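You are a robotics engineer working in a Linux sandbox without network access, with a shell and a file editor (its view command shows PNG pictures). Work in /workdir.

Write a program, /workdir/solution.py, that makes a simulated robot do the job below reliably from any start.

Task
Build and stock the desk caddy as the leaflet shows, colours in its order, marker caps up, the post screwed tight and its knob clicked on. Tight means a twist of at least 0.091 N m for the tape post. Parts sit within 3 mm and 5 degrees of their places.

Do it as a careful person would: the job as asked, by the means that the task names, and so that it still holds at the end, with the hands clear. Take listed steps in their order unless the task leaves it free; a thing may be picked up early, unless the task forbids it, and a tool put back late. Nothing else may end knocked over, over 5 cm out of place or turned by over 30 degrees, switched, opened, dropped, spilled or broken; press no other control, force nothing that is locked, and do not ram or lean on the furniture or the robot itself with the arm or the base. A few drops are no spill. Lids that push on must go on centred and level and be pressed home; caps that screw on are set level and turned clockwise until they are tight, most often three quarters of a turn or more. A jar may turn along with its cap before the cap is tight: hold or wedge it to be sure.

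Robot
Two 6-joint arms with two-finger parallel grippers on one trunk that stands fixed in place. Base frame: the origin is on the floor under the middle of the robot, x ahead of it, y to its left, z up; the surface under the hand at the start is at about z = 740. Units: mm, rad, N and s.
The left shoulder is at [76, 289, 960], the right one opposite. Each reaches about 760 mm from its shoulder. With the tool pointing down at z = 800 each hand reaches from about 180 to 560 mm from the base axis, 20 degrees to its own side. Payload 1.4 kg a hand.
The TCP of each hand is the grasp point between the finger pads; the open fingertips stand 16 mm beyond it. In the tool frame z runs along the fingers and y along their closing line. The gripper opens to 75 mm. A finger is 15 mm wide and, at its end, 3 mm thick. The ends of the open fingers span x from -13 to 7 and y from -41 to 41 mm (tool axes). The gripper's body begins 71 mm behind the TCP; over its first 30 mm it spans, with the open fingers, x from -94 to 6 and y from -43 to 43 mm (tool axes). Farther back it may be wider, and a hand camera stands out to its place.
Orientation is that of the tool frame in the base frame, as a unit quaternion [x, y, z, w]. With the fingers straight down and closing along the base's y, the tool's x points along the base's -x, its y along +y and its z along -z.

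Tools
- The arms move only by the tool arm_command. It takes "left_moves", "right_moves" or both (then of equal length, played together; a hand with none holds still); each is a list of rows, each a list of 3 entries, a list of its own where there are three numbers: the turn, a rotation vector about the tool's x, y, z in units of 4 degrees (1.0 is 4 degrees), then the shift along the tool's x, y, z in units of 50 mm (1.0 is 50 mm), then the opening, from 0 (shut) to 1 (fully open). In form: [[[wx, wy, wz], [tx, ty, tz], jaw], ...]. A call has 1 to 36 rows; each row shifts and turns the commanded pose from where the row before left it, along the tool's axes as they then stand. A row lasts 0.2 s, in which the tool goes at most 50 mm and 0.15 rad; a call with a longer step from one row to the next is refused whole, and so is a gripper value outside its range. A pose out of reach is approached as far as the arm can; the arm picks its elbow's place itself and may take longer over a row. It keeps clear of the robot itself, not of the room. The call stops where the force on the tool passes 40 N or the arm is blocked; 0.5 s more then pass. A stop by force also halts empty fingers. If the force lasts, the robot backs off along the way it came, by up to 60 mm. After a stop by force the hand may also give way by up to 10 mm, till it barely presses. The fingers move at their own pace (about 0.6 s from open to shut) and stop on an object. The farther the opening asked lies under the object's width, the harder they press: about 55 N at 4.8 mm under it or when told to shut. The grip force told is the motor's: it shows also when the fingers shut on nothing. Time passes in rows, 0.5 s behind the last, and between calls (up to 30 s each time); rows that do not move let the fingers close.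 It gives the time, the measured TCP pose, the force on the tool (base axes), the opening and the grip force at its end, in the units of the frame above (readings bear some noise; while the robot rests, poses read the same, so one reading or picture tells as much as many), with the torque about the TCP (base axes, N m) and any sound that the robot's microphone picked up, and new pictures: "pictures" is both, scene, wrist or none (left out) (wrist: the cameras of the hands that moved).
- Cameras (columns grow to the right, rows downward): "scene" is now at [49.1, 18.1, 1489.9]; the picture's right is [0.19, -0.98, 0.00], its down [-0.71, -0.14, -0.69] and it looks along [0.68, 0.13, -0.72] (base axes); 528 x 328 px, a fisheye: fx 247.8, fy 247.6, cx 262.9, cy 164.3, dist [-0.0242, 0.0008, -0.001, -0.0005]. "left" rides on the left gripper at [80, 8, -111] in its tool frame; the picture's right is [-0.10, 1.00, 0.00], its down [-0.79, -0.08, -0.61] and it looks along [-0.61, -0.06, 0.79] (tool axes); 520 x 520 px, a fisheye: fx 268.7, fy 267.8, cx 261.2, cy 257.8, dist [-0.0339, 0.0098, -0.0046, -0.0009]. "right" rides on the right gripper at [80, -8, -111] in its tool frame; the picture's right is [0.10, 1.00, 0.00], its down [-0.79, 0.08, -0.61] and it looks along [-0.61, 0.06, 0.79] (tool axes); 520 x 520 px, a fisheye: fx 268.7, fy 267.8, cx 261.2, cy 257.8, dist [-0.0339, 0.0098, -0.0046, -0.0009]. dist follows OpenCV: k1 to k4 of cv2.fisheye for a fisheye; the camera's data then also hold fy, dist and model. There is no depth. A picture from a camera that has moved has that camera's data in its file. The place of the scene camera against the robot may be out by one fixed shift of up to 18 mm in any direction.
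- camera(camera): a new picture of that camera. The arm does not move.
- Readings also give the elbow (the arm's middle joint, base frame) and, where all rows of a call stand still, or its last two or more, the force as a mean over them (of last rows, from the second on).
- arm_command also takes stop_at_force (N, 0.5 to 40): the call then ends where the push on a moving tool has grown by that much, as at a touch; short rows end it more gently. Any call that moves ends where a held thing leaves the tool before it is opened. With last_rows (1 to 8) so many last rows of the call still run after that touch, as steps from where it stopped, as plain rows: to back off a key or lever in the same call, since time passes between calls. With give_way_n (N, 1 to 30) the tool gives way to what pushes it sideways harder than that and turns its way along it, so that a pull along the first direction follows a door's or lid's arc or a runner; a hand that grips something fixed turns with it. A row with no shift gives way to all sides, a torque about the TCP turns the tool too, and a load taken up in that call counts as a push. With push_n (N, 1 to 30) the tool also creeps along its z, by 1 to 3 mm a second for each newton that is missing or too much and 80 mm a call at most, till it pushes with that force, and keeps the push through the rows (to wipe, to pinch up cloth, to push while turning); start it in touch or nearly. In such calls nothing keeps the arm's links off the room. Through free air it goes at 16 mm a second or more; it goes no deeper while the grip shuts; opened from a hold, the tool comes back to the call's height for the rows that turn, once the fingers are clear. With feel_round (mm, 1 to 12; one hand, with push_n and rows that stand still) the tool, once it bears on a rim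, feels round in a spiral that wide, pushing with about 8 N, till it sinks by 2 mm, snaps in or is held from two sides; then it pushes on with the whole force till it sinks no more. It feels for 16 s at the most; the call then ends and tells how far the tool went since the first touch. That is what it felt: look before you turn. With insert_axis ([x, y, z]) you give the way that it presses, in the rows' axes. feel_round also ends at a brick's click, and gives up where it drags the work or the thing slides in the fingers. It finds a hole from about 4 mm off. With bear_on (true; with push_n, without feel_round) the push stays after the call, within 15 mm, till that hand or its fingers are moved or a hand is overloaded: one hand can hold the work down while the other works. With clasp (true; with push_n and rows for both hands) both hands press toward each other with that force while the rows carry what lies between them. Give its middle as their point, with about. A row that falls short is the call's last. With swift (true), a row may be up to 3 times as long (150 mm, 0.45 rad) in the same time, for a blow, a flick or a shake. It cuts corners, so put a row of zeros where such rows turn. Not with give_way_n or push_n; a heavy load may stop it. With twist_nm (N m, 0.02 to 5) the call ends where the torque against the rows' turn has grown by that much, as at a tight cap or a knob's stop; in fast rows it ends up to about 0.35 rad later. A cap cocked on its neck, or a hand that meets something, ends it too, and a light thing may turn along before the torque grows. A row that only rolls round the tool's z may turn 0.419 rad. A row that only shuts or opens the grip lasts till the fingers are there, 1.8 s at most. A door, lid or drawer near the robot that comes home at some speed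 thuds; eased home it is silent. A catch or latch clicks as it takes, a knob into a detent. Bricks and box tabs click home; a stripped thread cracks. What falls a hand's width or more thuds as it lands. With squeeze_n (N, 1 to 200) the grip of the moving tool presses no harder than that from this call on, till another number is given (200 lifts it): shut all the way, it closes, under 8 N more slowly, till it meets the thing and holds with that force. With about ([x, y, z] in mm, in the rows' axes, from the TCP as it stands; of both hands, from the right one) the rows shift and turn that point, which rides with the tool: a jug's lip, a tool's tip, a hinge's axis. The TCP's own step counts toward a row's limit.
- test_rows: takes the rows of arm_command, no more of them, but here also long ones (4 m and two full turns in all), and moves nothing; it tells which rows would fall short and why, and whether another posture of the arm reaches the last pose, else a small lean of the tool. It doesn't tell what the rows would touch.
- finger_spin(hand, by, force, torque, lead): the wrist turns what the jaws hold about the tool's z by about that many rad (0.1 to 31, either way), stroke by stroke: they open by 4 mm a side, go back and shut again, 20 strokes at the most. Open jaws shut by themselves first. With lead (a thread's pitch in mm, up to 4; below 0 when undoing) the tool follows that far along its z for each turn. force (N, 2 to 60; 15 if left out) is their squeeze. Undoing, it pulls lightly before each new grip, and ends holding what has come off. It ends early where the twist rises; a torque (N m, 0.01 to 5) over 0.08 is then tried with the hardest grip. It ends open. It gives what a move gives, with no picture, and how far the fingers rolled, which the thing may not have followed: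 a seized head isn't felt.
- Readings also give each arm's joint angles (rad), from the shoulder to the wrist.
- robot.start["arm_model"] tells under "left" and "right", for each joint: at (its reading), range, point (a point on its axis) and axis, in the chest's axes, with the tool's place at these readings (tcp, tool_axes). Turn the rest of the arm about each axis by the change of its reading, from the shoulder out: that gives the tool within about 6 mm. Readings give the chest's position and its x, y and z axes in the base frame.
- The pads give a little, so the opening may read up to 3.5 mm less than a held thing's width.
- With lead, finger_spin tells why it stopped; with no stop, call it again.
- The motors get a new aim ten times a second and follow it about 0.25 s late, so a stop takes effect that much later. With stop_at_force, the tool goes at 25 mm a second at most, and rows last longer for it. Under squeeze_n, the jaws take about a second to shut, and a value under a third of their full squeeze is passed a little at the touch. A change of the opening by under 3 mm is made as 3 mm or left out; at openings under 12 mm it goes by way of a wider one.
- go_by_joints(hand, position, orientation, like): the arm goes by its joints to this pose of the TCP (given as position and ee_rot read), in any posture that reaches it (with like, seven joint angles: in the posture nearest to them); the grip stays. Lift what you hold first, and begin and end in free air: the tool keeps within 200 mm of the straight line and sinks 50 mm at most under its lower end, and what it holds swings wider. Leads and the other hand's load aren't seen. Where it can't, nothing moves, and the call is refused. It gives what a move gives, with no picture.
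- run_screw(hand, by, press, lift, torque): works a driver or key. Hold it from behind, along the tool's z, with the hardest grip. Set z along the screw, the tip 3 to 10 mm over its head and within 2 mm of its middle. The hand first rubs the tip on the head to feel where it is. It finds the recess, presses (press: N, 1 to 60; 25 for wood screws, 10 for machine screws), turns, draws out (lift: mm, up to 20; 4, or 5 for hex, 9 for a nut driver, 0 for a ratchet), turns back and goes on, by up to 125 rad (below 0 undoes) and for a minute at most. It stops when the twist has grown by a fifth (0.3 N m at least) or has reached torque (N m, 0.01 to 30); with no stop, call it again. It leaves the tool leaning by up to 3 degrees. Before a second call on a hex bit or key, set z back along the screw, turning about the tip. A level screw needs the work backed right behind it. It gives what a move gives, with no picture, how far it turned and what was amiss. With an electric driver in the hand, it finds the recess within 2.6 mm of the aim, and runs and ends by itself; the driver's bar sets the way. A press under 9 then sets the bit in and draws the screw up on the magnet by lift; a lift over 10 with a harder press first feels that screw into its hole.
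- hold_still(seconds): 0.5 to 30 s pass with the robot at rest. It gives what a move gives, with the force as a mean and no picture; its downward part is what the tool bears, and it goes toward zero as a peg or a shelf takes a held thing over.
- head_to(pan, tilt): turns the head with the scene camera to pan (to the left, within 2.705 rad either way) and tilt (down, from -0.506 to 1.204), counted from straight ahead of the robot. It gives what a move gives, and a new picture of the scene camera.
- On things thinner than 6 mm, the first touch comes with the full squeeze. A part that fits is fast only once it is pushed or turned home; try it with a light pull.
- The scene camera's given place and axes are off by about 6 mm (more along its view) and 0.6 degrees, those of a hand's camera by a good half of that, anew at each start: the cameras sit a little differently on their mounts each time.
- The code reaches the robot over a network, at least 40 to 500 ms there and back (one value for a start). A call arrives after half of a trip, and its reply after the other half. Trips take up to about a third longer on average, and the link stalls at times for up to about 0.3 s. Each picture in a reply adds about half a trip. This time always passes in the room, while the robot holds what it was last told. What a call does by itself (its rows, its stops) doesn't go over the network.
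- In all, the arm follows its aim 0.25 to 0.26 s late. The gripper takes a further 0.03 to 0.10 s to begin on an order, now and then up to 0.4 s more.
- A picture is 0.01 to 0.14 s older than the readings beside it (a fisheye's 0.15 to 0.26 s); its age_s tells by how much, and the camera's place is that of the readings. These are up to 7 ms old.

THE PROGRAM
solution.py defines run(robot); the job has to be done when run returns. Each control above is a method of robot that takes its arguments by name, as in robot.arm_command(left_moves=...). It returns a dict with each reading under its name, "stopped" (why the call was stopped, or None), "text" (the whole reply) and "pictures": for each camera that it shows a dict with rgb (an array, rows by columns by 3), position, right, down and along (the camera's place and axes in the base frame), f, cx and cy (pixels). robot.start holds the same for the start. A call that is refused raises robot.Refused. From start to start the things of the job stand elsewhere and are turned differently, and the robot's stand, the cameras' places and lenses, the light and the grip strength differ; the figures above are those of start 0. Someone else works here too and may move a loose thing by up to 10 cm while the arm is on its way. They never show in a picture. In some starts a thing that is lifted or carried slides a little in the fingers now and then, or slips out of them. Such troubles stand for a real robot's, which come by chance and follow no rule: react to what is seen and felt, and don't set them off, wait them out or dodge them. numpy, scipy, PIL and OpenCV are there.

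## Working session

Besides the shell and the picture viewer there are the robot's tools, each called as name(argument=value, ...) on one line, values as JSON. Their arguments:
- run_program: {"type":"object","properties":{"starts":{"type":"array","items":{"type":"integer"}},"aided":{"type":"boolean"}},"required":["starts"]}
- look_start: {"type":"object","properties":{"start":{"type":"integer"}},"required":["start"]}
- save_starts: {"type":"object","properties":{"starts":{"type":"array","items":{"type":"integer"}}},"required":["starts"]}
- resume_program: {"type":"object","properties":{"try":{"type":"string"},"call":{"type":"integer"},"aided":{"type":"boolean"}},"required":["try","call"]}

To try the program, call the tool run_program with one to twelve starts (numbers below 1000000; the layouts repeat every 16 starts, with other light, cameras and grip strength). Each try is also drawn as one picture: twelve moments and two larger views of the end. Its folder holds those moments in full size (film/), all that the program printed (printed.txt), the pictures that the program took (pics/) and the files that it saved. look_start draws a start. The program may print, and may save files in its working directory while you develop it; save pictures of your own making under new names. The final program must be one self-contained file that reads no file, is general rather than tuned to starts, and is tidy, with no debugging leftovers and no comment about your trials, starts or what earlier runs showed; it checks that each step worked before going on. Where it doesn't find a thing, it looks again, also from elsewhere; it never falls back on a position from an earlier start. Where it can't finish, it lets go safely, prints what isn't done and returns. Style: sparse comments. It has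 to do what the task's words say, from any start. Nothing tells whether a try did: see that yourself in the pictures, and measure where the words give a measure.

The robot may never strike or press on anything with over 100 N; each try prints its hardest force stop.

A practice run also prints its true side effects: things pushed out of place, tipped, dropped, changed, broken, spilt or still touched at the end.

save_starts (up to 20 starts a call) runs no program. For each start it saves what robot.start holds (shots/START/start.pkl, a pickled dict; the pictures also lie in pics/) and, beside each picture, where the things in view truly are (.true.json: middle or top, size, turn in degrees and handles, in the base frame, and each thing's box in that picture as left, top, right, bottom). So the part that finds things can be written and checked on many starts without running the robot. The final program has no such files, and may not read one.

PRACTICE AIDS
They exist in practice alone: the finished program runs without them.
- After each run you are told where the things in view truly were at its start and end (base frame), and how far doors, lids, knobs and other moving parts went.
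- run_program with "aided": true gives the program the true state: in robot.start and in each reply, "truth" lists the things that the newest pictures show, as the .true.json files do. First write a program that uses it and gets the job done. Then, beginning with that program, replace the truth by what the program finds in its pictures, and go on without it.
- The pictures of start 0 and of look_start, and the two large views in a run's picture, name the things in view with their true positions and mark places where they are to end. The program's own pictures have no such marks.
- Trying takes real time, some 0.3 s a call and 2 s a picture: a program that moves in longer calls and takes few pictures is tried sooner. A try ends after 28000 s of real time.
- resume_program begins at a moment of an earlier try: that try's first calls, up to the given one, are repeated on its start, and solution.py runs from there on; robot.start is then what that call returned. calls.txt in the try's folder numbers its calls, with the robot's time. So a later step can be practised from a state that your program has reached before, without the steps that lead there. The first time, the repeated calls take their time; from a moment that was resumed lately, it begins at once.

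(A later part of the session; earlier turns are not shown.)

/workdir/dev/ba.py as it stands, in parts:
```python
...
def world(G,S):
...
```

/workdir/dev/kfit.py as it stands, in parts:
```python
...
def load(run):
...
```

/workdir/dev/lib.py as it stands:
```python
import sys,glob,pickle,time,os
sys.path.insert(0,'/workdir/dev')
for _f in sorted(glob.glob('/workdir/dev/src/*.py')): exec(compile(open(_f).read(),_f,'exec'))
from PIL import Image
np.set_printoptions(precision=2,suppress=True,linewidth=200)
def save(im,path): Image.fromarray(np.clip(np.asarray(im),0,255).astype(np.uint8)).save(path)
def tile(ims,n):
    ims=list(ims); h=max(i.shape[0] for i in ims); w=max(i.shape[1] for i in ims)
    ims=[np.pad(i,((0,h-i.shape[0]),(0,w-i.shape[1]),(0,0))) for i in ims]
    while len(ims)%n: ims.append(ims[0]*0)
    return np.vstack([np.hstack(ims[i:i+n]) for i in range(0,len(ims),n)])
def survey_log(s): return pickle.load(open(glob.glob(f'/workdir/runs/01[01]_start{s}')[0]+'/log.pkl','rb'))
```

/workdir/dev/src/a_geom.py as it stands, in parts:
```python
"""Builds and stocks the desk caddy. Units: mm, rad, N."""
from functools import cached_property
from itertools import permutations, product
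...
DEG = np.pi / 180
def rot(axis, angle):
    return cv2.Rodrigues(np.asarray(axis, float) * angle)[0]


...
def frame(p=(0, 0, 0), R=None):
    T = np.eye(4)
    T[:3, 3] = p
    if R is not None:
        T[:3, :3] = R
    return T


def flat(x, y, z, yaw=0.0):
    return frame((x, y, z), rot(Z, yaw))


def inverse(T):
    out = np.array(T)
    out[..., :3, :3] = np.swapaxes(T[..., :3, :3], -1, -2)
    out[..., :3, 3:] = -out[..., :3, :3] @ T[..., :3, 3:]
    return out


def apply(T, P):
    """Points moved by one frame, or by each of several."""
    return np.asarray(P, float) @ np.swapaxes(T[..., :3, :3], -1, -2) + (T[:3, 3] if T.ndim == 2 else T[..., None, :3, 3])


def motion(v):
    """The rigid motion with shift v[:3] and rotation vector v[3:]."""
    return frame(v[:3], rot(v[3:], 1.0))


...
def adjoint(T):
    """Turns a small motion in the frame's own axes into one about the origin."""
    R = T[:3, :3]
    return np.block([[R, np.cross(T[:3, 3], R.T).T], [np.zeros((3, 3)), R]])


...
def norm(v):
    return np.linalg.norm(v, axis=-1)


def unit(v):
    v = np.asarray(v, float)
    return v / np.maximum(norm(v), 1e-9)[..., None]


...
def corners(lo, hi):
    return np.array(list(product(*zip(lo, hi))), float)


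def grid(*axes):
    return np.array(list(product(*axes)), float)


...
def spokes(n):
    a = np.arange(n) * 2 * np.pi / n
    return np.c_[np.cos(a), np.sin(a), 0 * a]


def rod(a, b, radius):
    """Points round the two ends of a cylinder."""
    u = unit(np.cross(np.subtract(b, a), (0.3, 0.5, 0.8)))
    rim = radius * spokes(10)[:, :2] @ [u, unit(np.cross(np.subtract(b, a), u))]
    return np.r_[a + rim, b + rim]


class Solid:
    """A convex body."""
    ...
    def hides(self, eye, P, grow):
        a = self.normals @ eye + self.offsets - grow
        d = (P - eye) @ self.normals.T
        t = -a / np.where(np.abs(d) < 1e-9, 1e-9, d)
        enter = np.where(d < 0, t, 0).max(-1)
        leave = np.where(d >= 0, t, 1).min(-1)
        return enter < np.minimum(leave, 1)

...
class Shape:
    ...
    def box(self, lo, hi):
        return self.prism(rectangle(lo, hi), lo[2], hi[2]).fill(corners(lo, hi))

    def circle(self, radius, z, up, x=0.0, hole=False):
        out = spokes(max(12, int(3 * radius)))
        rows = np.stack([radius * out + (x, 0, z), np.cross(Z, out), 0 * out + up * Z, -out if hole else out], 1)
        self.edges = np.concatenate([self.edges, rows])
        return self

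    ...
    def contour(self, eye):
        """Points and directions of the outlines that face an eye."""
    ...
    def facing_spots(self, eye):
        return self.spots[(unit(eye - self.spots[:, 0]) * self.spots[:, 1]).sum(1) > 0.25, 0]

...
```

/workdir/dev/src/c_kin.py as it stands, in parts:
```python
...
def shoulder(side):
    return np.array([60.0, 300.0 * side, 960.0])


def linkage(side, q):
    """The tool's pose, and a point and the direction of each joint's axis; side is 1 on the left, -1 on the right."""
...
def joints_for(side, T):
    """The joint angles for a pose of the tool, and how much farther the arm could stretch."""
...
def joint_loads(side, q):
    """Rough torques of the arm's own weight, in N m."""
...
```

```bash
cd /workdir/dev; cat > src/d_picture.py <<'E'
# ---------------------------------------------------------------- pictures

# Mean and spread of log(red / green), log(blue / green) and log brightness.
#COLOURS
COLOURS = {"table": ((0.4, -0.3, 4.4), (0.1, 0.1, 0.5))}
#END


def tints(rgb):
    r, g, b = np.moveaxis(np.log(np.asarray(rgb, float) + 8), -1, 0)
    return np.stack([r - g, b - g, np.log(np.max(rgb, -1) + 8.0)], -1)


class Picture:
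    """One fisheye picture; its camera is a body whose pose is being estimated."""

    def __init__(self, data, camera):
        self.camera, self.rgb = camera, np.asarray(data["rgb"])
        self.focus = np.array([data["f"], data.get("fy", data["f"])])
        self.middle = np.array([data["cx"], data["cy"]])
        self.distortion = np.array(data.get("dist", np.zeros(4)), float)
        self.smooth = cv2.GaussianBlur(self.rgb.astype(np.float32), (0, 0), 0.6)
        self.size = np.array(self.rgb.shape[1::-1])
        self.aim()

    def aim(self):
        self.pose = self.camera.pose()
        self.eye = self.pose[:3, 3]

    def stretch(self, angle):
        t = np.minimum(angle * angle, 1.7)
        k = self.distortion
        return 1 + t * (k[0] + t * (k[1] + t * (k[2] + t * k[3])))

    def project(self, P):
        Q = (P - self.eye) @ self.pose[:3, :3]
        r = np.maximum(np.hypot(Q[..., 0], Q[..., 1]), 1e-9)
        angle = np.arctan2(r, Q[..., 2])
        return Q[..., :2] * (angle * self.stretch(angle) / r)[..., None] * self.focus + self.middle

    def rays(self, uv):
        m = (uv - self.middle) / self.focus
        angle = norm(m)
        for _ in range(6):
            angle = norm(m) / self.stretch(angle)
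        return np.concatenate([unit(m) * np.sin(angle)[..., None], np.cos(angle)[..., None]], -1) @ self.pose[:3, :3].T

    def flow(self, P):
        """Pixels of points, and how they shift with a small motion of the points about the origin."""
        uv = self.project(P)
        G = np.stack([self.project(P + 0.01 * e) - uv for e in (X, Y, Z)], -1) / 0.01
        return uv, np.concatenate([G, np.cross(P[:, None], G)], -1)

    def covers(self, uv):
        return np.all((uv > 4) & (uv < self.size - 5), -1) & (norm(uv - self.middle) < 262)

    def index(self, uv):
        u, v = np.moveaxis(np.clip(uv + 0.5, 0, self.size - 1).astype(np.int32), -1, 0)
        return v, u

    @cached_property
    def ridges(self):
        """For eight directions, how well each pixel looks like an edge across that direction."""
        image = cv2.GaussianBlur(np.log(self.smooth + 20), (0, 0), 0.9)
        gx, gy = cv2.Sobel(image, -1, 1, 0, scale=1 / 8), cv2.Sobel(image, -1, 0, 1, scale=1 / 8)
        xx, xy, yy = (cv2.transform(a * b, np.ones((1, 3))) for a, b in ((gx, gx), (gx, gy), (gy, gy)))
        strength = [np.minimum(np.sqrt(np.abs(c * c * xx + 2 * c * s * xy + s * s * yy)) / 0.14, 1)
                    for c, s, _ in spokes(16)[:8].astype(np.float32)]
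        return np.array([cv2.GaussianBlur(strength[i] - strength[i - 4], (0, 0), 0.9) for i in range(8)])

    @cached_property
    def palette(self):
        """Each pixel's place in a table of colours, and for each named colour its likelihood over that table."""
        r, g, b = np.moveaxis(np.minimum(np.sqrt(self.smooth) * 2.5, 39).astype(np.int32), -1, 0)
        return (r * 40 + g) * 40 + b

    def likeness(self, colour, uv):
        return colour_chances()[colour][self.palette[self.index(uv)]]

    def colour_at(self, uv):
        return self.smooth[self.index(uv)]

    def edges_near(self, uv, normals, reach):
        """For each point the offset of the best edge along its normal, and a weight."""
        steps = np.arange(-np.ceil(reach.max()) - 1, np.ceil(reach.max()) + 1.01, 0.5)
        across = 0
        for aside in (-1, 0, 1):
            at = (uv[:, None] + steps[:, None] * normals[:, None] + aside * (normals[:, None, ::-1] * (1, -1))).astype(np.float32)
            across = across + cv2.remap(self.smooth, at[..., 0], at[..., 1], cv2.INTER_LINEAR, borderMode=cv2.BORDER_REPLICATE) / 3
        slope = norm(across[:, 2:] - across[:, :-2])
        contrast = slope[:, 1:-1] / (across[:, 2:-2].mean(-1) + 25)
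        peak = (slope[:, 1:-1] >= slope[:, :-2]) & (slope[:, 1:-1] > slope[:, 2:]) & (np.abs(steps[2:-2]) <= reach[:, None])
        merit = peak * np.minimum(contrast, 0.25) * np.exp(-0.5 * (steps[2:-2] / (0.6 * reach[:, None])) ** 2)
        i, j = np.arange(len(uv)), merit.argmax(1)
        a, b, c = slope[i, j], slope[i, j + 1], slope[i, j + 2]
        weight = np.clip((contrast[i, j] - 0.03) / 0.1, 0, 1) * peak[i, j]
        return (steps[j + 2] + 0.25 * (a - c) / np.minimum(a - 2 * b + c, -1e-6)) * (weight > 0), weight


@cache
def colour_chances():
    levels = ((np.arange(40) + 0.5) / 2.5) ** 2
    table = tints(np.stack(np.meshgrid(levels, levels, levels, indexing="ij"), -1).reshape(-1, 3))
    chances = {name: np.exp(-0.5 * (((table - mean) / spread) ** 2).sum(1)) for name, (mean, spread) in COLOURS.items()}
    return {name: (chance / (chance + 0.02 + (name != "table") * chances["table"])).astype(np.float32) for name, chance in chances.items()}
E
sed -i 's/from functools import cached_property/from functools import cache, cached_property/' src/a_geom.py
cat > src/e_world.py <<'E'
# ---------------------------------------------------------------- the estimate of all poses


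def loose(xy, z, tilt, yaw):
    """The spread of a pose, in mm and degrees."""
    return np.array([xy, xy, z, tilt * DEG, tilt * DEG, yaw * DEG])


class Body:
    """Something with a pose relative to its parent (the room, if there is none)."""

    def __init__(self, world, kind, colour=None, parent=None, local=None, spread=None):
        self.world, self.kind, self.colour = world, kind, colour
        self.shape = SHAPES.get(kind)
        self.parent, self.local = parent, np.eye(4) if local is None else local
        self.at = None if spread is None else world.enrol(self, spread)
        self.known, self.misses, self.match = local is not None, 0, None

    def __str__(self):
        return f"{self.colour} {self.kind}" if self.kind in ("roll", "memo", "marker") else self.kind

    def pose(self):
        return self.local if self.parent is None else self.parent.pose() @ self.local

    def centre(self):
        return apply(self.pose(), self.shape.centre)

    def jacobian(self):
        """How the body moves about the origin with each figure of the estimate."""
        J = np.zeros((6, len(self.world.covariance))) if self.parent is None else self.parent.jacobian()
        if self.at is not None:
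            J[:, self.at] += adjoint(frame(self.pose()[:3, 3], None if self.parent is None else self.parent.pose()[:3, :3]))
        return J

    def nudge(self, d):
        self.local = frame(self.local[:3, 3] + d[:3], rot(d[3:], 1.0) @ self.local[:3, :3])

    def put(self, parent, local, spread):
        self.parent, self.local, self.known, self.misses = parent, local, True, 0
        self.world.forget(self.at, 0.0, spread)

    def loosen(self, spread):
        self.world.forget(self.at, 1.0, spread)

    def root(self):
        return self.parent.root() if isinstance(self.parent, Body) else self

    def family(self):
        return [self] + [b for child in self.world.things if child.parent is self for b in child.family()]


class Outline:
    """The edges and colour spots of a body that one picture should show."""

    def __init__(self, body, picture, pose=None):
        self.body, pose = body, body.pose() if pose is None else pose
        eye = apply(inverse(pose), picture.eye)
        points, directions = body.shape.contour(eye)
        stride = max(1, int(norm(eye - body.shape.centre) / 300))
        self.points, self.directions, self.spots = points[::stride], directions[::stride], body.shape.facing_spots(eye)

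    def measure(self, picture, pose=None):
        pose = self.body.pose() if pose is None else pose
        W = apply(pose, self.points)
        self.uv, self.flow = picture.flow(W)
        along = picture.project(W + 0.5 * self.directions @ pose[:3, :3].T) - self.uv
        self.normals = unit(along)[:, ::-1] * (-1, 1)
        self.length = np.minimum(2.5 * norm(along), 1)
        self.rows = np.einsum("ni,nij->nj", self.normals, self.flow)
        self.spot_uv, self.spot_flow = picture.flow(apply(pose, self.spots))
        return self


def climb(picture, outlines, covariance, rng):
    """The small motion, within a spread, that lays outlines best on the picture; and its merit."""
    values, vectors = np.linalg.eigh(covariance)
    root = vectors * np.sqrt(np.maximum(values, 0))
    uv, flow, normals = (np.concatenate([getattr(o, name) for o in outlines]) for name in ("uv", "flow", "normals"))
    some = rng.permutation(len(uv))[:260]
    uv, flow, normals = uv[some], flow[some] @ root, normals[some]
    sector = np.round(np.arctan2(normals[:, 1], normals[:, 0]) * 8 / np.pi).astype(int) % 8
    spots = [(o.body.colour, o.spot_uv, o.spot_flow @ root) for o in outlines if len(o.spots)]
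    count = sum(len(s[1]) for s in spots) + 1e-9

    def merit(z):
        v, u = picture.index(uv + (z @ flow.reshape(-1, 6).T).reshape(len(z), -1, 2))
        colour = sum(picture.likeness(c, p + (z @ f.reshape(-1, 6).T).reshape(len(z), -1, 2)).sum(1) for c, p, f in spots)
        return picture.ridges[sector, v, u].mean(1) + 0.4 * colour / count - 0.003 * (z * z).sum(1)

    gains, axes = np.linalg.eigh(np.einsum("nij,nik->jk", flow, flow) / len(flow))
    pixels = np.sqrt(np.maximum(gains, 1e-9))
    z = 1.3 * rng.normal(size=(int(np.clip(30 * np.prod(1 + pixels / 2), 100, 6000)), 6))
    z[0] = 0
    z = z[np.argsort(-merit(z))[:4 + len(z) // 250]]
    for step in np.geomspace(2.5, 0.35, 14):
        tries = z[:, None] + (rng.normal(size=(len(z), 14, 6)) * np.minimum(step / pixels, 0.5) * 0.7) @ axes.T
        tries[:, 0] = z
        merits = merit(tries.reshape(-1, 6)).reshape(len(z), -1)
        z = tries[np.arange(len(z)), merits.argmax(1)]
    return root @ z[merits.max(1).argmax()], merits.max()


class World:
    """A Kalman filter over the errors of the arms and cameras and the poses of all things, fed by edges."""

    def __init__(self):
        self.covariance, self.members = np.zeros((0, 0)), []
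        self.things, self.arms = [], []
        self.rng = np.random.default_rng(0)

    def enrol(self, member, spread):
        at = slice(len(self.covariance), len(self.covariance) + len(spread))
        self.covariance = block_diag(self.covariance, np.diag(np.square(spread)))
        self.members.append(member)
        return at

    def forget(self, at, kept, spread):
        self.covariance[at] *= kept
        self.covariance[:, at] *= kept
        self.covariance[at, at] += np.diag(np.square(spread))

    def shift(self, change):
        for member in self.members:
            member.nudge(change[member.at])

    def add(self, kind, colour, parent=None, local=None, spread=loose(1, 1, 1, 1)):
        self.things.append(Body(self, kind, colour, parent, local, spread))
        return self.things[-1]

    def present(self):
        return [thing for thing in self.things if thing.known and thing.root().known]

    def blockers(self, picture, without=()):
        """All convex bodies that can hide something: their owner, the body, its pose and a margin."""
        out = [(thing, solid, pose, 0.4) for thing in self.present() if thing not in without
               for pose in [thing.pose()] for solid in thing.shape.solids]
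        return out + [entry for arm in self.arms for entry in arm.blockers(picture)]

    def visible(self, picture, W, owners, blockers):
        seen = picture.covers(picture.project(W))
        sight, distance = unit(W - picture.eye), norm(W - picture.eye)
        for owner, solid, pose, grow in blockers:
            to = apply(pose, solid.centre) - picture.eye
            reach = solid.radius + 2 * grow
            cone = np.sqrt(to @ to - reach ** 2) if to @ to > reach ** 2 else -np.inf
            near = np.flatnonzero(seen & (sight @ to > cone) & (distance > norm(to) - reach))
            if len(near):
                back = inverse(pose)
                margin = np.where(owners[near] == id(owner), -0.3, grow)[:, None]
                seen[near] &= ~solid.hides(apply(back, picture.eye), apply(back, W[near]), margin)
        return seen

    def outlines(self, picture, bodies, blockers=None):
        """What should be seen of some bodies."""
        outlines = [Outline(body, picture) for body in bodies]
        sets = [apply(o.body.pose(), np.r_[o.points, o.spots]) for o in outlines]
        owners = np.concatenate([np.full(len(P), id(o.body)) for P, o in zip(sets, outlines)])
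        seen = self.visible(picture, np.concatenate(sets), owners, self.blockers(picture) if blockers is None else blockers)
        for o, keep in zip(outlines, np.split(seen, np.cumsum([len(P) for P in sets]))):
            n = len(o.points)
            o.share = keep[:n].sum() / max(n, 1)
            o.points, o.directions, o.spots = o.points[keep[:n]], o.directions[keep[:n]], o.spots[keep[n:]]
        return [o.measure(picture) for o in outlines if len(o.points) >= 6]

    def relative(self, picture, outlines):
        camera = picture.camera.jacobian()
        return np.concatenate([o.body.jacobian() - camera for o in outlines])

    def blur(self, picture, outlines):
        """How many pixels each outline may be off."""
        S = self.relative(picture, outlines).reshape(len(outlines), 6, -1)
        return np.array([np.sqrt(np.mean(((o.rows @ (s @ self.covariance @ s.T)) * o.rows).sum(1))) for o, s in zip(outlines, S)])

    def rough_fit(self, picture, outlines):
        """Lays outlines on the picture as one rigid group; returns the change of the estimate."""
        S = self.relative(picture, [max(outlines, key=lambda o: len(o.points))])
        spread = S @ self.covariance @ S.T
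        move, _ = climb(picture, outlines, spread, self.rng)
        change = self.covariance @ S.T @ np.linalg.lstsq(spread, move, rcond=1e-14)[0]
        self.shift(change)
        picture.aim()
        return change

    def fine_fit(self, picture, outlines, change, reaches):
        """Fits outlines to their nearest edges; returns the change of the estimate and its new covariance."""
        S = self.relative(picture, outlines)
        cross = self.covariance @ S.T
        about = [adjoint(frame(apply(o.body.pose(), o.points.mean(0)))) * np.r_[[1] * 3, [0.5 / o.body.shape.radius] * 3]
                 * norm(o.body.centre() - picture.eye) / 2000 for o in outlines]
        slack = block_diag(*[a @ a.T for a in about])
        total = S @ cross + slack
        splits = np.cumsum([len(o.points) for o in outlines])[:-1]
        for reach in reaches:
            uv, normals = np.concatenate([o.measure(picture).uv for o in outlines]), np.concatenate([o.normals for o in outlines])
            found = picture.edges_near(uv, normals, np.full(len(uv), reach))
            offsets, weights = (np.split(a, splits) for a in found)
            step = np.zeros((len(outlines), 6))
            for _ in range(3):
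                A, b = [], []
                for o, d, w, s in zip(outlines, offsets, weights, step):
                    w = 3.0 * w * o.length / (1 + ((d - o.rows @ s) / (0.3 * reach)) ** 2) ** 2
                    A.append(o.rows.T @ (o.rows * w[:, None]))
                    b.append(o.rows.T @ (w * d))
                A = block_diag(*A)
                gain = np.linalg.inv(np.eye(len(A)) + A @ total)
                pull = gain @ (np.concatenate(b) + A @ S @ change)
                step = (total @ pull - S @ change).reshape(-1, 6)
            self.shift(cross @ pull - change)
            change = cross @ pull
            picture.aim()
        covariance = self.covariance - cross @ gain @ A @ cross.T
        return change, (covariance + covariance.T) / 2

    def judge(self, picture, outline):
        """The shares of an outline's edges and colour spots that the picture bears out."""
        o = outline.measure(picture)
        offsets, weights = picture.edges_near(o.uv, o.normals, np.full(len(o.uv), 2.0))
        edges = np.average((np.abs(offsets) < 0.9) & (weights > 0.25), weights=o.length + 1e-6)
        return edges, picture.likeness(o.body.colour, o.spot_uv).mean() if len(o.spots) >= 3 else None
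E
cat > src/f_arm.py <<'E'
# ---------------------------------------------------------------- the arms

FRICTION_BAND = np.array([5, 14, 11, 6, 7, 7]) * 1e-3
OFFSETS, FLEX, PLAY, STAND, WANDER = (slice(6 * i, 6 * i + 6) for i in range(5))
WANDER_SPREAD = np.array([0.08, 0.05, 0.05, 0.1, 0.08, 0.08]) * DEG
LINK = {"upper": Solid(rod((0, 0, -30), (0, 0, 300), 48)), "fore": Solid(rod((-30, 0, -30), (-60, 0, 275), 50)),
        "wrist": Solid(rod((0, 0, -30), (0, 0, 110), 40)), "motor": Solid(rod((0, 0, 0), (0, 0, 110), 42)),
        "camera": Solid(corners((-14, -14, -24), (14, 14, 4))), "stalk": Solid(rod((-15, 0, -116), (85, 0, -116), 12))}


def read_pose(reply, name):
    return frame(reply[name + "_position"], Rotation.from_quat(reply[name + "_ee_rot"]).as_matrix())


def camera_pose(data):
    u, _, vt = np.linalg.svd(np.array([data["right"], data["down"], data["along"]], float).T)
    return frame(data["position"], u @ vt)


class Arm:
    """Where a hand truly is: its joint readings, corrected by errors that the pictures reveal."""

    def __init__(self, world, name, start):
        self.world, self.name, self.side = world, name, 1 if name == "left" else -1
        self.errors = np.zeros(30)
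        self.errors[FLEX] = np.array([0, 0.04, 0.04, 0.5, 0.9, 0]) * DEG
        self.errors[PLAY] = np.array([-0.16, -0.04, 0, 0, -0.04, -0.05]) * DEG
        self.at = world.enrol(self, np.r_[np.array([1, 1, 1, 2.5, 2, 2.5, 0, 0.06, 0.08, 0.25, 0.6, 0.5]) * DEG,
                                          np.full(6, 0.03 * DEG), loose(9, 9, 0.5, 0.01), WANDER_SPREAD])
        self.lag, self.width = np.zeros(6), 75.0
        self.q = joints_for(self.side, read_pose(start, name))[0]
        mount = inverse(read_pose(start, name)) @ camera_pose(start["pictures"][name])
        self.camera = Body(world, "camera", None, self, mount, loose(4, 4, 0.4, 0.4))
        self.fingers = [Body(world, kind, None, self, np.eye(4)) for kind in ("left finger", "right finger")]
        self.palm = Body(world, "palm", None, self, np.eye(4))
        self.read(start)
        world.arms.append(self)

    def read(self, reply):
        q = joints_for(self.side, read_pose(reply, self.name))[0]
        self.lag = np.clip(self.lag + (q - self.q) / 0.003, -1, 1)
        self.unsettle(np.exp(-np.maximum(np.abs(q - self.q) - 0.001, 0) / 0.02))
        self.q, self.width = q, reply[self.name + "_gripper_width"]
        self.grip, self.force = reply[self.name + "_grip_force"], np.array(reply[self.name + "_force"])
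        for finger, sign in zip(self.fingers, (-1, 1)):
            finger.local = frame(sign * self.width / 2 * Y)
        self.cached = None

    def unsettle(self, kept, more=1.0):
        at = slice(self.at.start + WANDER.start, self.at.stop)
        self.errors[WANDER] *= kept
        self.world.forget(at, kept * np.ones(6), more * WANDER_SPREAD * np.sqrt(1 - kept ** 2))
        self.cached = None

    def nudge(self, d):
        self.errors += d
        self.cached = None

    def stand(self):
        return frame(shoulder(self.side)) @ motion(self.errors[STAND]) @ frame(-shoulder(self.side))

    def bias(self, q):
        return self.errors[OFFSETS] + self.errors[FLEX] * joint_loads(self.side, q)

    def true_pose(self, q):
        return self.stand() @ linkage(self.side, q + self.bias(q))[0]

    def joints_to(self, T):
        """The readings at which the tool truly has this pose, and the stretch left."""
        q, spare = joints_for(self.side, inverse(self.stand()) @ T)
        return q - self.bias(q - self.bias(q)), spare

    def state(self):
        if self.cached is None:
            loads = joint_loads(self.side, self.q)
            q = self.q + self.errors[OFFSETS] + self.errors[FLEX] * loads + self.errors[PLAY] * self.lag + self.errors[WANDER]
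            T, points, axes = linkage(self.side, q)
            stand = self.stand()
            points, axes = apply(stand, points), axes @ stand[:3, :3].T
            J = np.r_[np.cross(points, axes).T, axes.T]
            self.cached = stand @ T, np.c_[J, J * loads, J * self.lag, adjoint(frame(shoulder(self.side))), J], points, axes
        return self.cached

    def pose(self):
        return self.state()[0]

    def jacobian(self):
        J = np.zeros((6, len(self.world.covariance)))
        J[:, self.at] = self.state()[1]
        return J

    def links(self):
        """The convex bodies of the arm behind the hand, with their poses."""
        T, _, P, axes = self.state()

        def along(point, y, z):
            return frame(point, np.array([np.cross(y, z), y, z]).T)
        fore = rot(axes[2], np.arctan2(-FOREARM[0], FOREARM[2])) @ unit(P[3] - P[2])
        return [(LINK["upper"], along(P[1], axes[1], unit(P[2] - P[1]))), (LINK["fore"], along(P[2], axes[2], fore)),
                (LINK["wrist"], along(P[3], axes[3], unit(P[4] - P[3]))), (LINK["motor"], along(P[4], axes[5], -self.side * axes[4]))]

    def blockers(self, picture):
        own = picture.camera is self.camera
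        out = [(body, solid, body.pose(), 1.5 if own else 4.0) for body in self.fingers + [self.palm] for solid in body.shape.solids]
        if not own:
            out += [(self, solid, pose, 4.0) for solid, pose in self.links() + [(LINK["camera"], self.camera.pose()), (LINK["stalk"], self.pose())]]
        return out
E
python - <<'E'
s=open('/workdir/dev/src/e_world.py').read()
s=s.replace('''        self.covariance[at] *= kept
        self.covariance[:, at] *= kept
''','''        self.covariance[at] *= np.reshape(kept, (-1, 1))
        self.covariance[:, at] *= kept
''')
open('/workdir/dev/src/e_world.py','w').write(s)
E
cat >> lib.py <<'E'
def draw(world,pic,bodies=None,k=2,gam=0.7,box=None,col=(255,0,0)):
    im=cv2.resize((255*(pic.rgb/255.)**gam).astype(np.uint8),None,fx=k,fy=k,interpolation=cv2.INTER_CUBIC)
    if bodies is None:
        bodies=world.present()+[f for a in world.arms if a.camera is pic.camera for f in a.fingers]
    for o in (world.outlines(pic,bodies) if bodies else []):
        for u in (o.uv+.5)*k-.5: cv2.circle(im,(int(round(u[0])),int(round(u[1]))),1 if k>3 else 0,col,-1)
    if box is not None: im=im[max(0,int(box[1]*k)):int(box[3]*k),max(0,int(box[0]*k)):int(box[2]*k)]
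    return np.ascontiguousarray(np.rot90(im,2)) if pic.rgb.shape[0]==520 else im
def truth_of(r):
    T={}
    for t in r.get('truth',[]): T.setdefault(t['name'],[]).append(t)
    return T
def tpose(ts,z=740):
    c=np.mean([t['centre'] for t in ts],0); return flat(c[0],c[1],z,ts[0]['yaw']*DEG)
E
cat > t1.py <<'E'
from lib import *
# truth-seeded tracking to gather colour samples
def seeded(L):
    start=L[-1][2]; w=World(); arms={h:Arm(w,h,start) for h in ('left','right')}; T=truth_of(start)
    sp=loose(0.5,0.1,0.05,0.5); ch=loose(0.4,0.1,0.3,0.2)
    w.add('base','wood',None,tpose(T['caddy base']),sp)
    r=w.add('long rack','grey',None,tpose(T['long caddy wall']),sp)
    for y in (-21,21): w.add('long wall','teal',r,frame((0,y,4)),ch)
    r=w.add('cross rack','grey',None,tpose(T['caddy cross wall']),sp)
    for y in (-57,-19,19,57): w.add('cross wall','cream',r,frame((0,y,4)),ch)
    r=w.add('marker rack','grey',None,tpose(T['green felt marker']),sp)
    for x,c in ((-46,'blue'),(0,'green'),(46,'red')): w.add('marker',c,r,frame((x,0,4)),ch)
    w.add('plate','wood',None,tpose(T['marker plate']),sp)
    for c in ('purple','orange','black'): w.add('roll',c,None,tpose(T[c+' tape roll']),sp)
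    for c in MEMO_COLOURS: w.add('memo',c,None,tpose(T[c+' memo block']),sp)
    return w,arms
if __name__=='__main__':
  Picture.likeness=lambda s,c,uv: np.zeros(uv.shape[:-1])
  data=[]; ims=[]
  for s in range(16,32):
    L=survey_log(s); w,arms=seeded(L); t0=time.time(); q=[]
    for tag,cmd,r in L[:-1]:
        for a in arms.values(): a.read(r)
        for h,d in r.get('pictures',{}).items():
            cam=arms[h].camera if h in arms else Body(w,'camera',None,None,camera_pose(d),loose(11,11,0.6,0.6))
            pic=Picture(d,cam); O=w.outlines(pic,w.present()); b=w.blur(pic,O); c=np.zeros(len(w.covariance))
            if np.median(b)>1.2: c=w.rough_fit(pic,O)
            O=w.outlines(pic,w.present()+(arms[h].fingers if h in arms and 0 else []))
            c,w.covariance=w.fine_fit(pic,O,c,(4,3,2,2))
            J=[w.judge(pic,o)[0] for o in O]; q.append('%s %.1f/%.2f'%(h[0],np.median(b),np.median(J)))
            if np.median(J)>0.5:
                for o in O:
                    if len(o.spots): data.append((s,h,o.body.kind,o.body.colour,pic.colour_at(o.spot_uv)))
                P=grid(np.arange(280,620,20),np.arange(-400,400,20),[740]); k=w.visible(pic,P,np.zeros(len(P)),[(a,b_,c_,8) for a,b_,c_,_ in w.blockers(pic)])&(P[:,0]<w.things[0].pose()[0,3]+50)
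                data.append((s,h,'table','table',pic.colour_at(pic.project(P[k]))))
            if s==20: ims.append(draw(w,pic,k=1 if h in arms else 1))
    print(s,'%.1fs'%(time.time()-t0),*q)
  pickle.dump(data,open('../tmp/colours.pkl','wb')); save(tile(ims,3),'../tmp/a.png')
E
python t1.py
```

```text
16 1.1s s 4.2/0.86 r 15.7/0.95 l 15.1/0.82 r 2.2/0.88 l 1.8/0.89 r 2.9/0.94 l 3.1/0.91 r 1.6/0.91 l 1.5/0.86
17 1.1s s 4.0/0.88 r 15.9/0.95 l 15.1/0.89 r 1.8/0.84 l 1.9/0.86 r 2.8/0.94 l 2.9/0.91 r 1.5/0.91 l 1.5/0.86
18 1.0s s 4.2/0.88 r 16.5/0.94 l 15.1/0.83 r 2.0/0.83 l 2.2/0.78 r 2.7/0.93 l 3.4/0.86 r 1.6/0.93 l 1.4/0.87
19 1.1s s 4.1/0.82 r 14.7/0.96 l 14.9/0.92 r 1.7/0.94 l 2.0/0.90 r 3.2/0.95 l 2.6/0.90 r 1.3/0.93 l 1.4/0.91
20 1.3s s 4.2/0.87 r 15.5/0.95 l 15.3/0.87 r 1.7/0.86 l 1.9/0.88 r 3.2/0.94 l 2.9/0.93 r 1.4/0.93 l 1.6/0.91
21 1.0s s 4.2/0.84 r 16.2/0.95 l 15.7/0.93 r 1.8/0.92 l 2.0/0.85 r 3.3/0.92 l 2.8/0.86 r 1.3/0.91 l 1.6/0.83
22 1.1s s 4.1/0.90 r 15.0/0.94 l 15.5/0.88 r 1.9/0.89 l 2.2/0.93 r 3.1/0.88 l 2.8/0.90 r 1.3/0.93 l 1.6/0.91
23 1.1s s 4.1/0.86 r 14.6/0.95 l 15.0/0.94 r 1.7/0.87 l 2.0/0.85 r 3.0/0.93 l 3.1/0.88 r 1.4/0.92 l 1.5/0.88
24 1.1s s 4.2/0.86 r 16.5/0.90 l 15.3/0.83 r 1.8/0.81 l 2.4/0.82 r 3.0/0.89 l 3.0/0.83 r 1.6/0.90 l 1.7/0.85
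25 1.1s s 4.2/0.92 r 15.2/0.97 l 15.3/0.86 r 1.7/0.88 l 2.4/0.89 r 3.3/0.96 l 2.8/0.73 r 1.4/0.93 l 1.6/0.89
26 1.1s s 4.2/0.82 r 16.0/0.89 l 15.8/0.86 r 1.9/0.86 l 2.0/0.88 r 3.0/0.88 l 2.9/0.89 r 1.4/0.88 l 1.6/0.95
27 1.1s s 4.1/0.87 r 15.2/0.85 l 14.9/0.90 r 1.7/0.79 l 1.8/0.86 r 2.8/0.92 l 3.0/0.89 r 1.3/0.88 l 1.5/0.90
28 1.1s s 4.2/0.87 r 14.9/0.91 l 15.0/0.85 r 1.6/0.87 l 2.3/0.94 r 3.3/0.94 l 2.5/0.91 r 1.3/0.88 l 1.4/0.87
29 1.1s s 4.2/0.91 r 15.6/0.93 l 15.1/0.91 r 1.9/0.84 l 2.1/0.88 r 3.0/0.94 l 3.2/0.87 r 1.5/0.91 l 1.6/0.92
30 1.1s s 4.2/0.92 r 15.1/0.94 l 15.9/0.92 r 1.8/0.90 l 1.9/0.92 r 3.4/0.91 l 2.8/0.96 r 1.3/0.90 l 1.5/0.89
31 1.0s s 4.3/0.87 r 16.2/0.89 l 16.1/0.91 r 1.7/0.86 l 2.3/0.93 r 3.6/0.83 l 3.0/0.92 r 1.3/0.88 l 1.7/0.92
```

View /workdir/tmp/a.png

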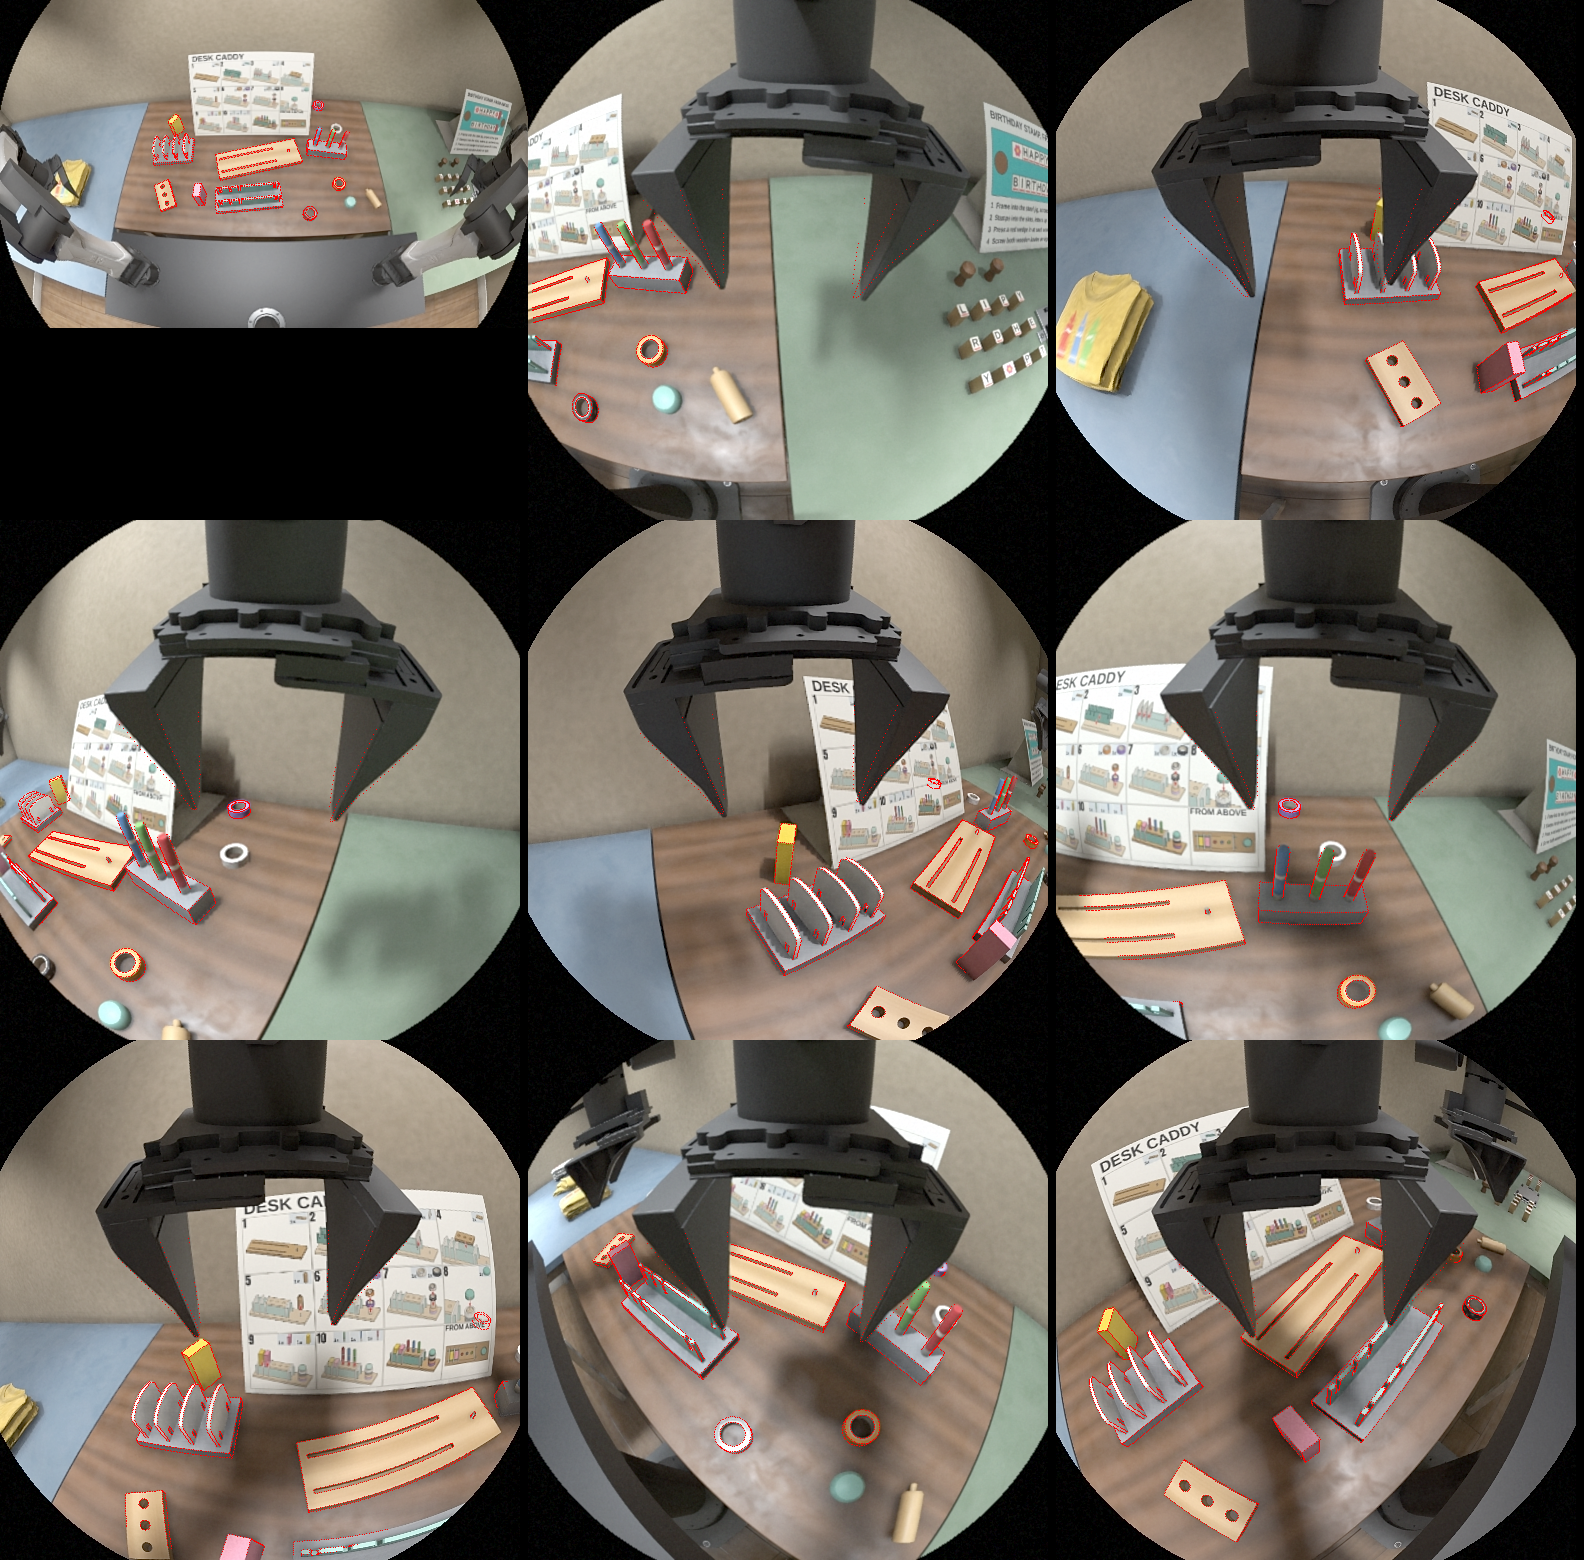

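```bash
cd /workdir/dev; cat > t2.py <<'E'
from lib import *
data=pickle.load(open('../tmp/colours.pkl','rb'))
from collections import defaultdict
G=defaultdict(list)
for s,h,k,c,rgb in data: G[c if c!='wood' else c+k].append(rgb)
ims=[]
for c,v in G.items():
    rgb=np.concatenate(v); t=tints(rgb); print(c.ljust(10),len(t),np.percentile(t,10,0),np.median(t,0),np.percentile(t,90,0))
    pair=[]
    for a,b,off,sc in ((0,1,(150,150),(80,-80)),(2,None,(-250,150),(95,-80))):
        im=np.full((300,300,3),60,np.uint8); im[150]=0; im[:,150]=0
        x=t[:,a]*sc[0]+off[0]; y=(t[:,b] if b else (t[:,0]-t[:,1])/1.4)*sc[1]+off[1]
        for i in np.random.permutation(len(t))[:4000]:
            if 0<=x[i]<300 and 0<=y[i]<300: im[int(y[i]),int(x[i])]=255*(rgb[i]/rgb[i].max())
        cv2.putText(im,c,(5,15),0,0.5,(255,255,255)); pair.append(im)
    ims.append(np.hstack(pair))
save(tile(ims,3),'../tmp/a.png')
E
python t2.py
```

```text
woodbase   5587 [ 0.03 -0.4   5.26] [ 0.16 -0.32  5.48] [ 0.23 -0.24  5.57]
grey       4329 [-0.07 -0.07  4.63] [-0.01 -0.01  5.15] [0.04 0.05 5.4 ]
teal       1646 [-0.32 -0.14  4.47] [-0.22 -0.07  4.96] [-0.11 -0.01  5.54]
cream      3685 [-0.02 -0.13  4.6 ] [ 0.02 -0.05  5.18] [ 0.08 -0.    5.55]
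blue       1390 [-0.42  0.04  4.3 ] [-0.26  0.21  4.83] [-0.05  0.34  5.16]
green      1205 [-0.4  -0.73  4.25] [-0.27 -0.57  4.78] [-0.09 -0.32  5.12]
red        1233 [ 0.41 -0.24  4.47] [ 0.83 -0.1   4.9 ] [1.06 0.   5.18]
woodplate  940 [ 0.05 -0.39  5.22] [ 0.17 -0.31  5.47] [ 0.22 -0.22  5.57]
purple     1775 [0.06 0.04 4.48] [0.19 0.25 5.27] [0.32 0.4  5.54]
orange     1692 [ 0.06 -0.82  4.56] [ 0.23 -0.42  5.4 ] [ 0.51 -0.25  5.55]
black      1732 [ 0.   -0.24  3.67] [ 0.09 -0.11  4.59] [ 0.23 -0.    5.05]
yellow     913 [ 0.   -1.33  4.56] [ 0.15 -0.97  5.16] [ 0.28 -0.49  5.57]
pink       909 [ 0.11 -0.01  4.62] [0.41 0.08 5.22] [0.55 0.15 5.57]
table      22615 [ 0.12 -0.3   4.54] [ 0.21 -0.2   4.94] [ 0.29 -0.11  5.21]
```

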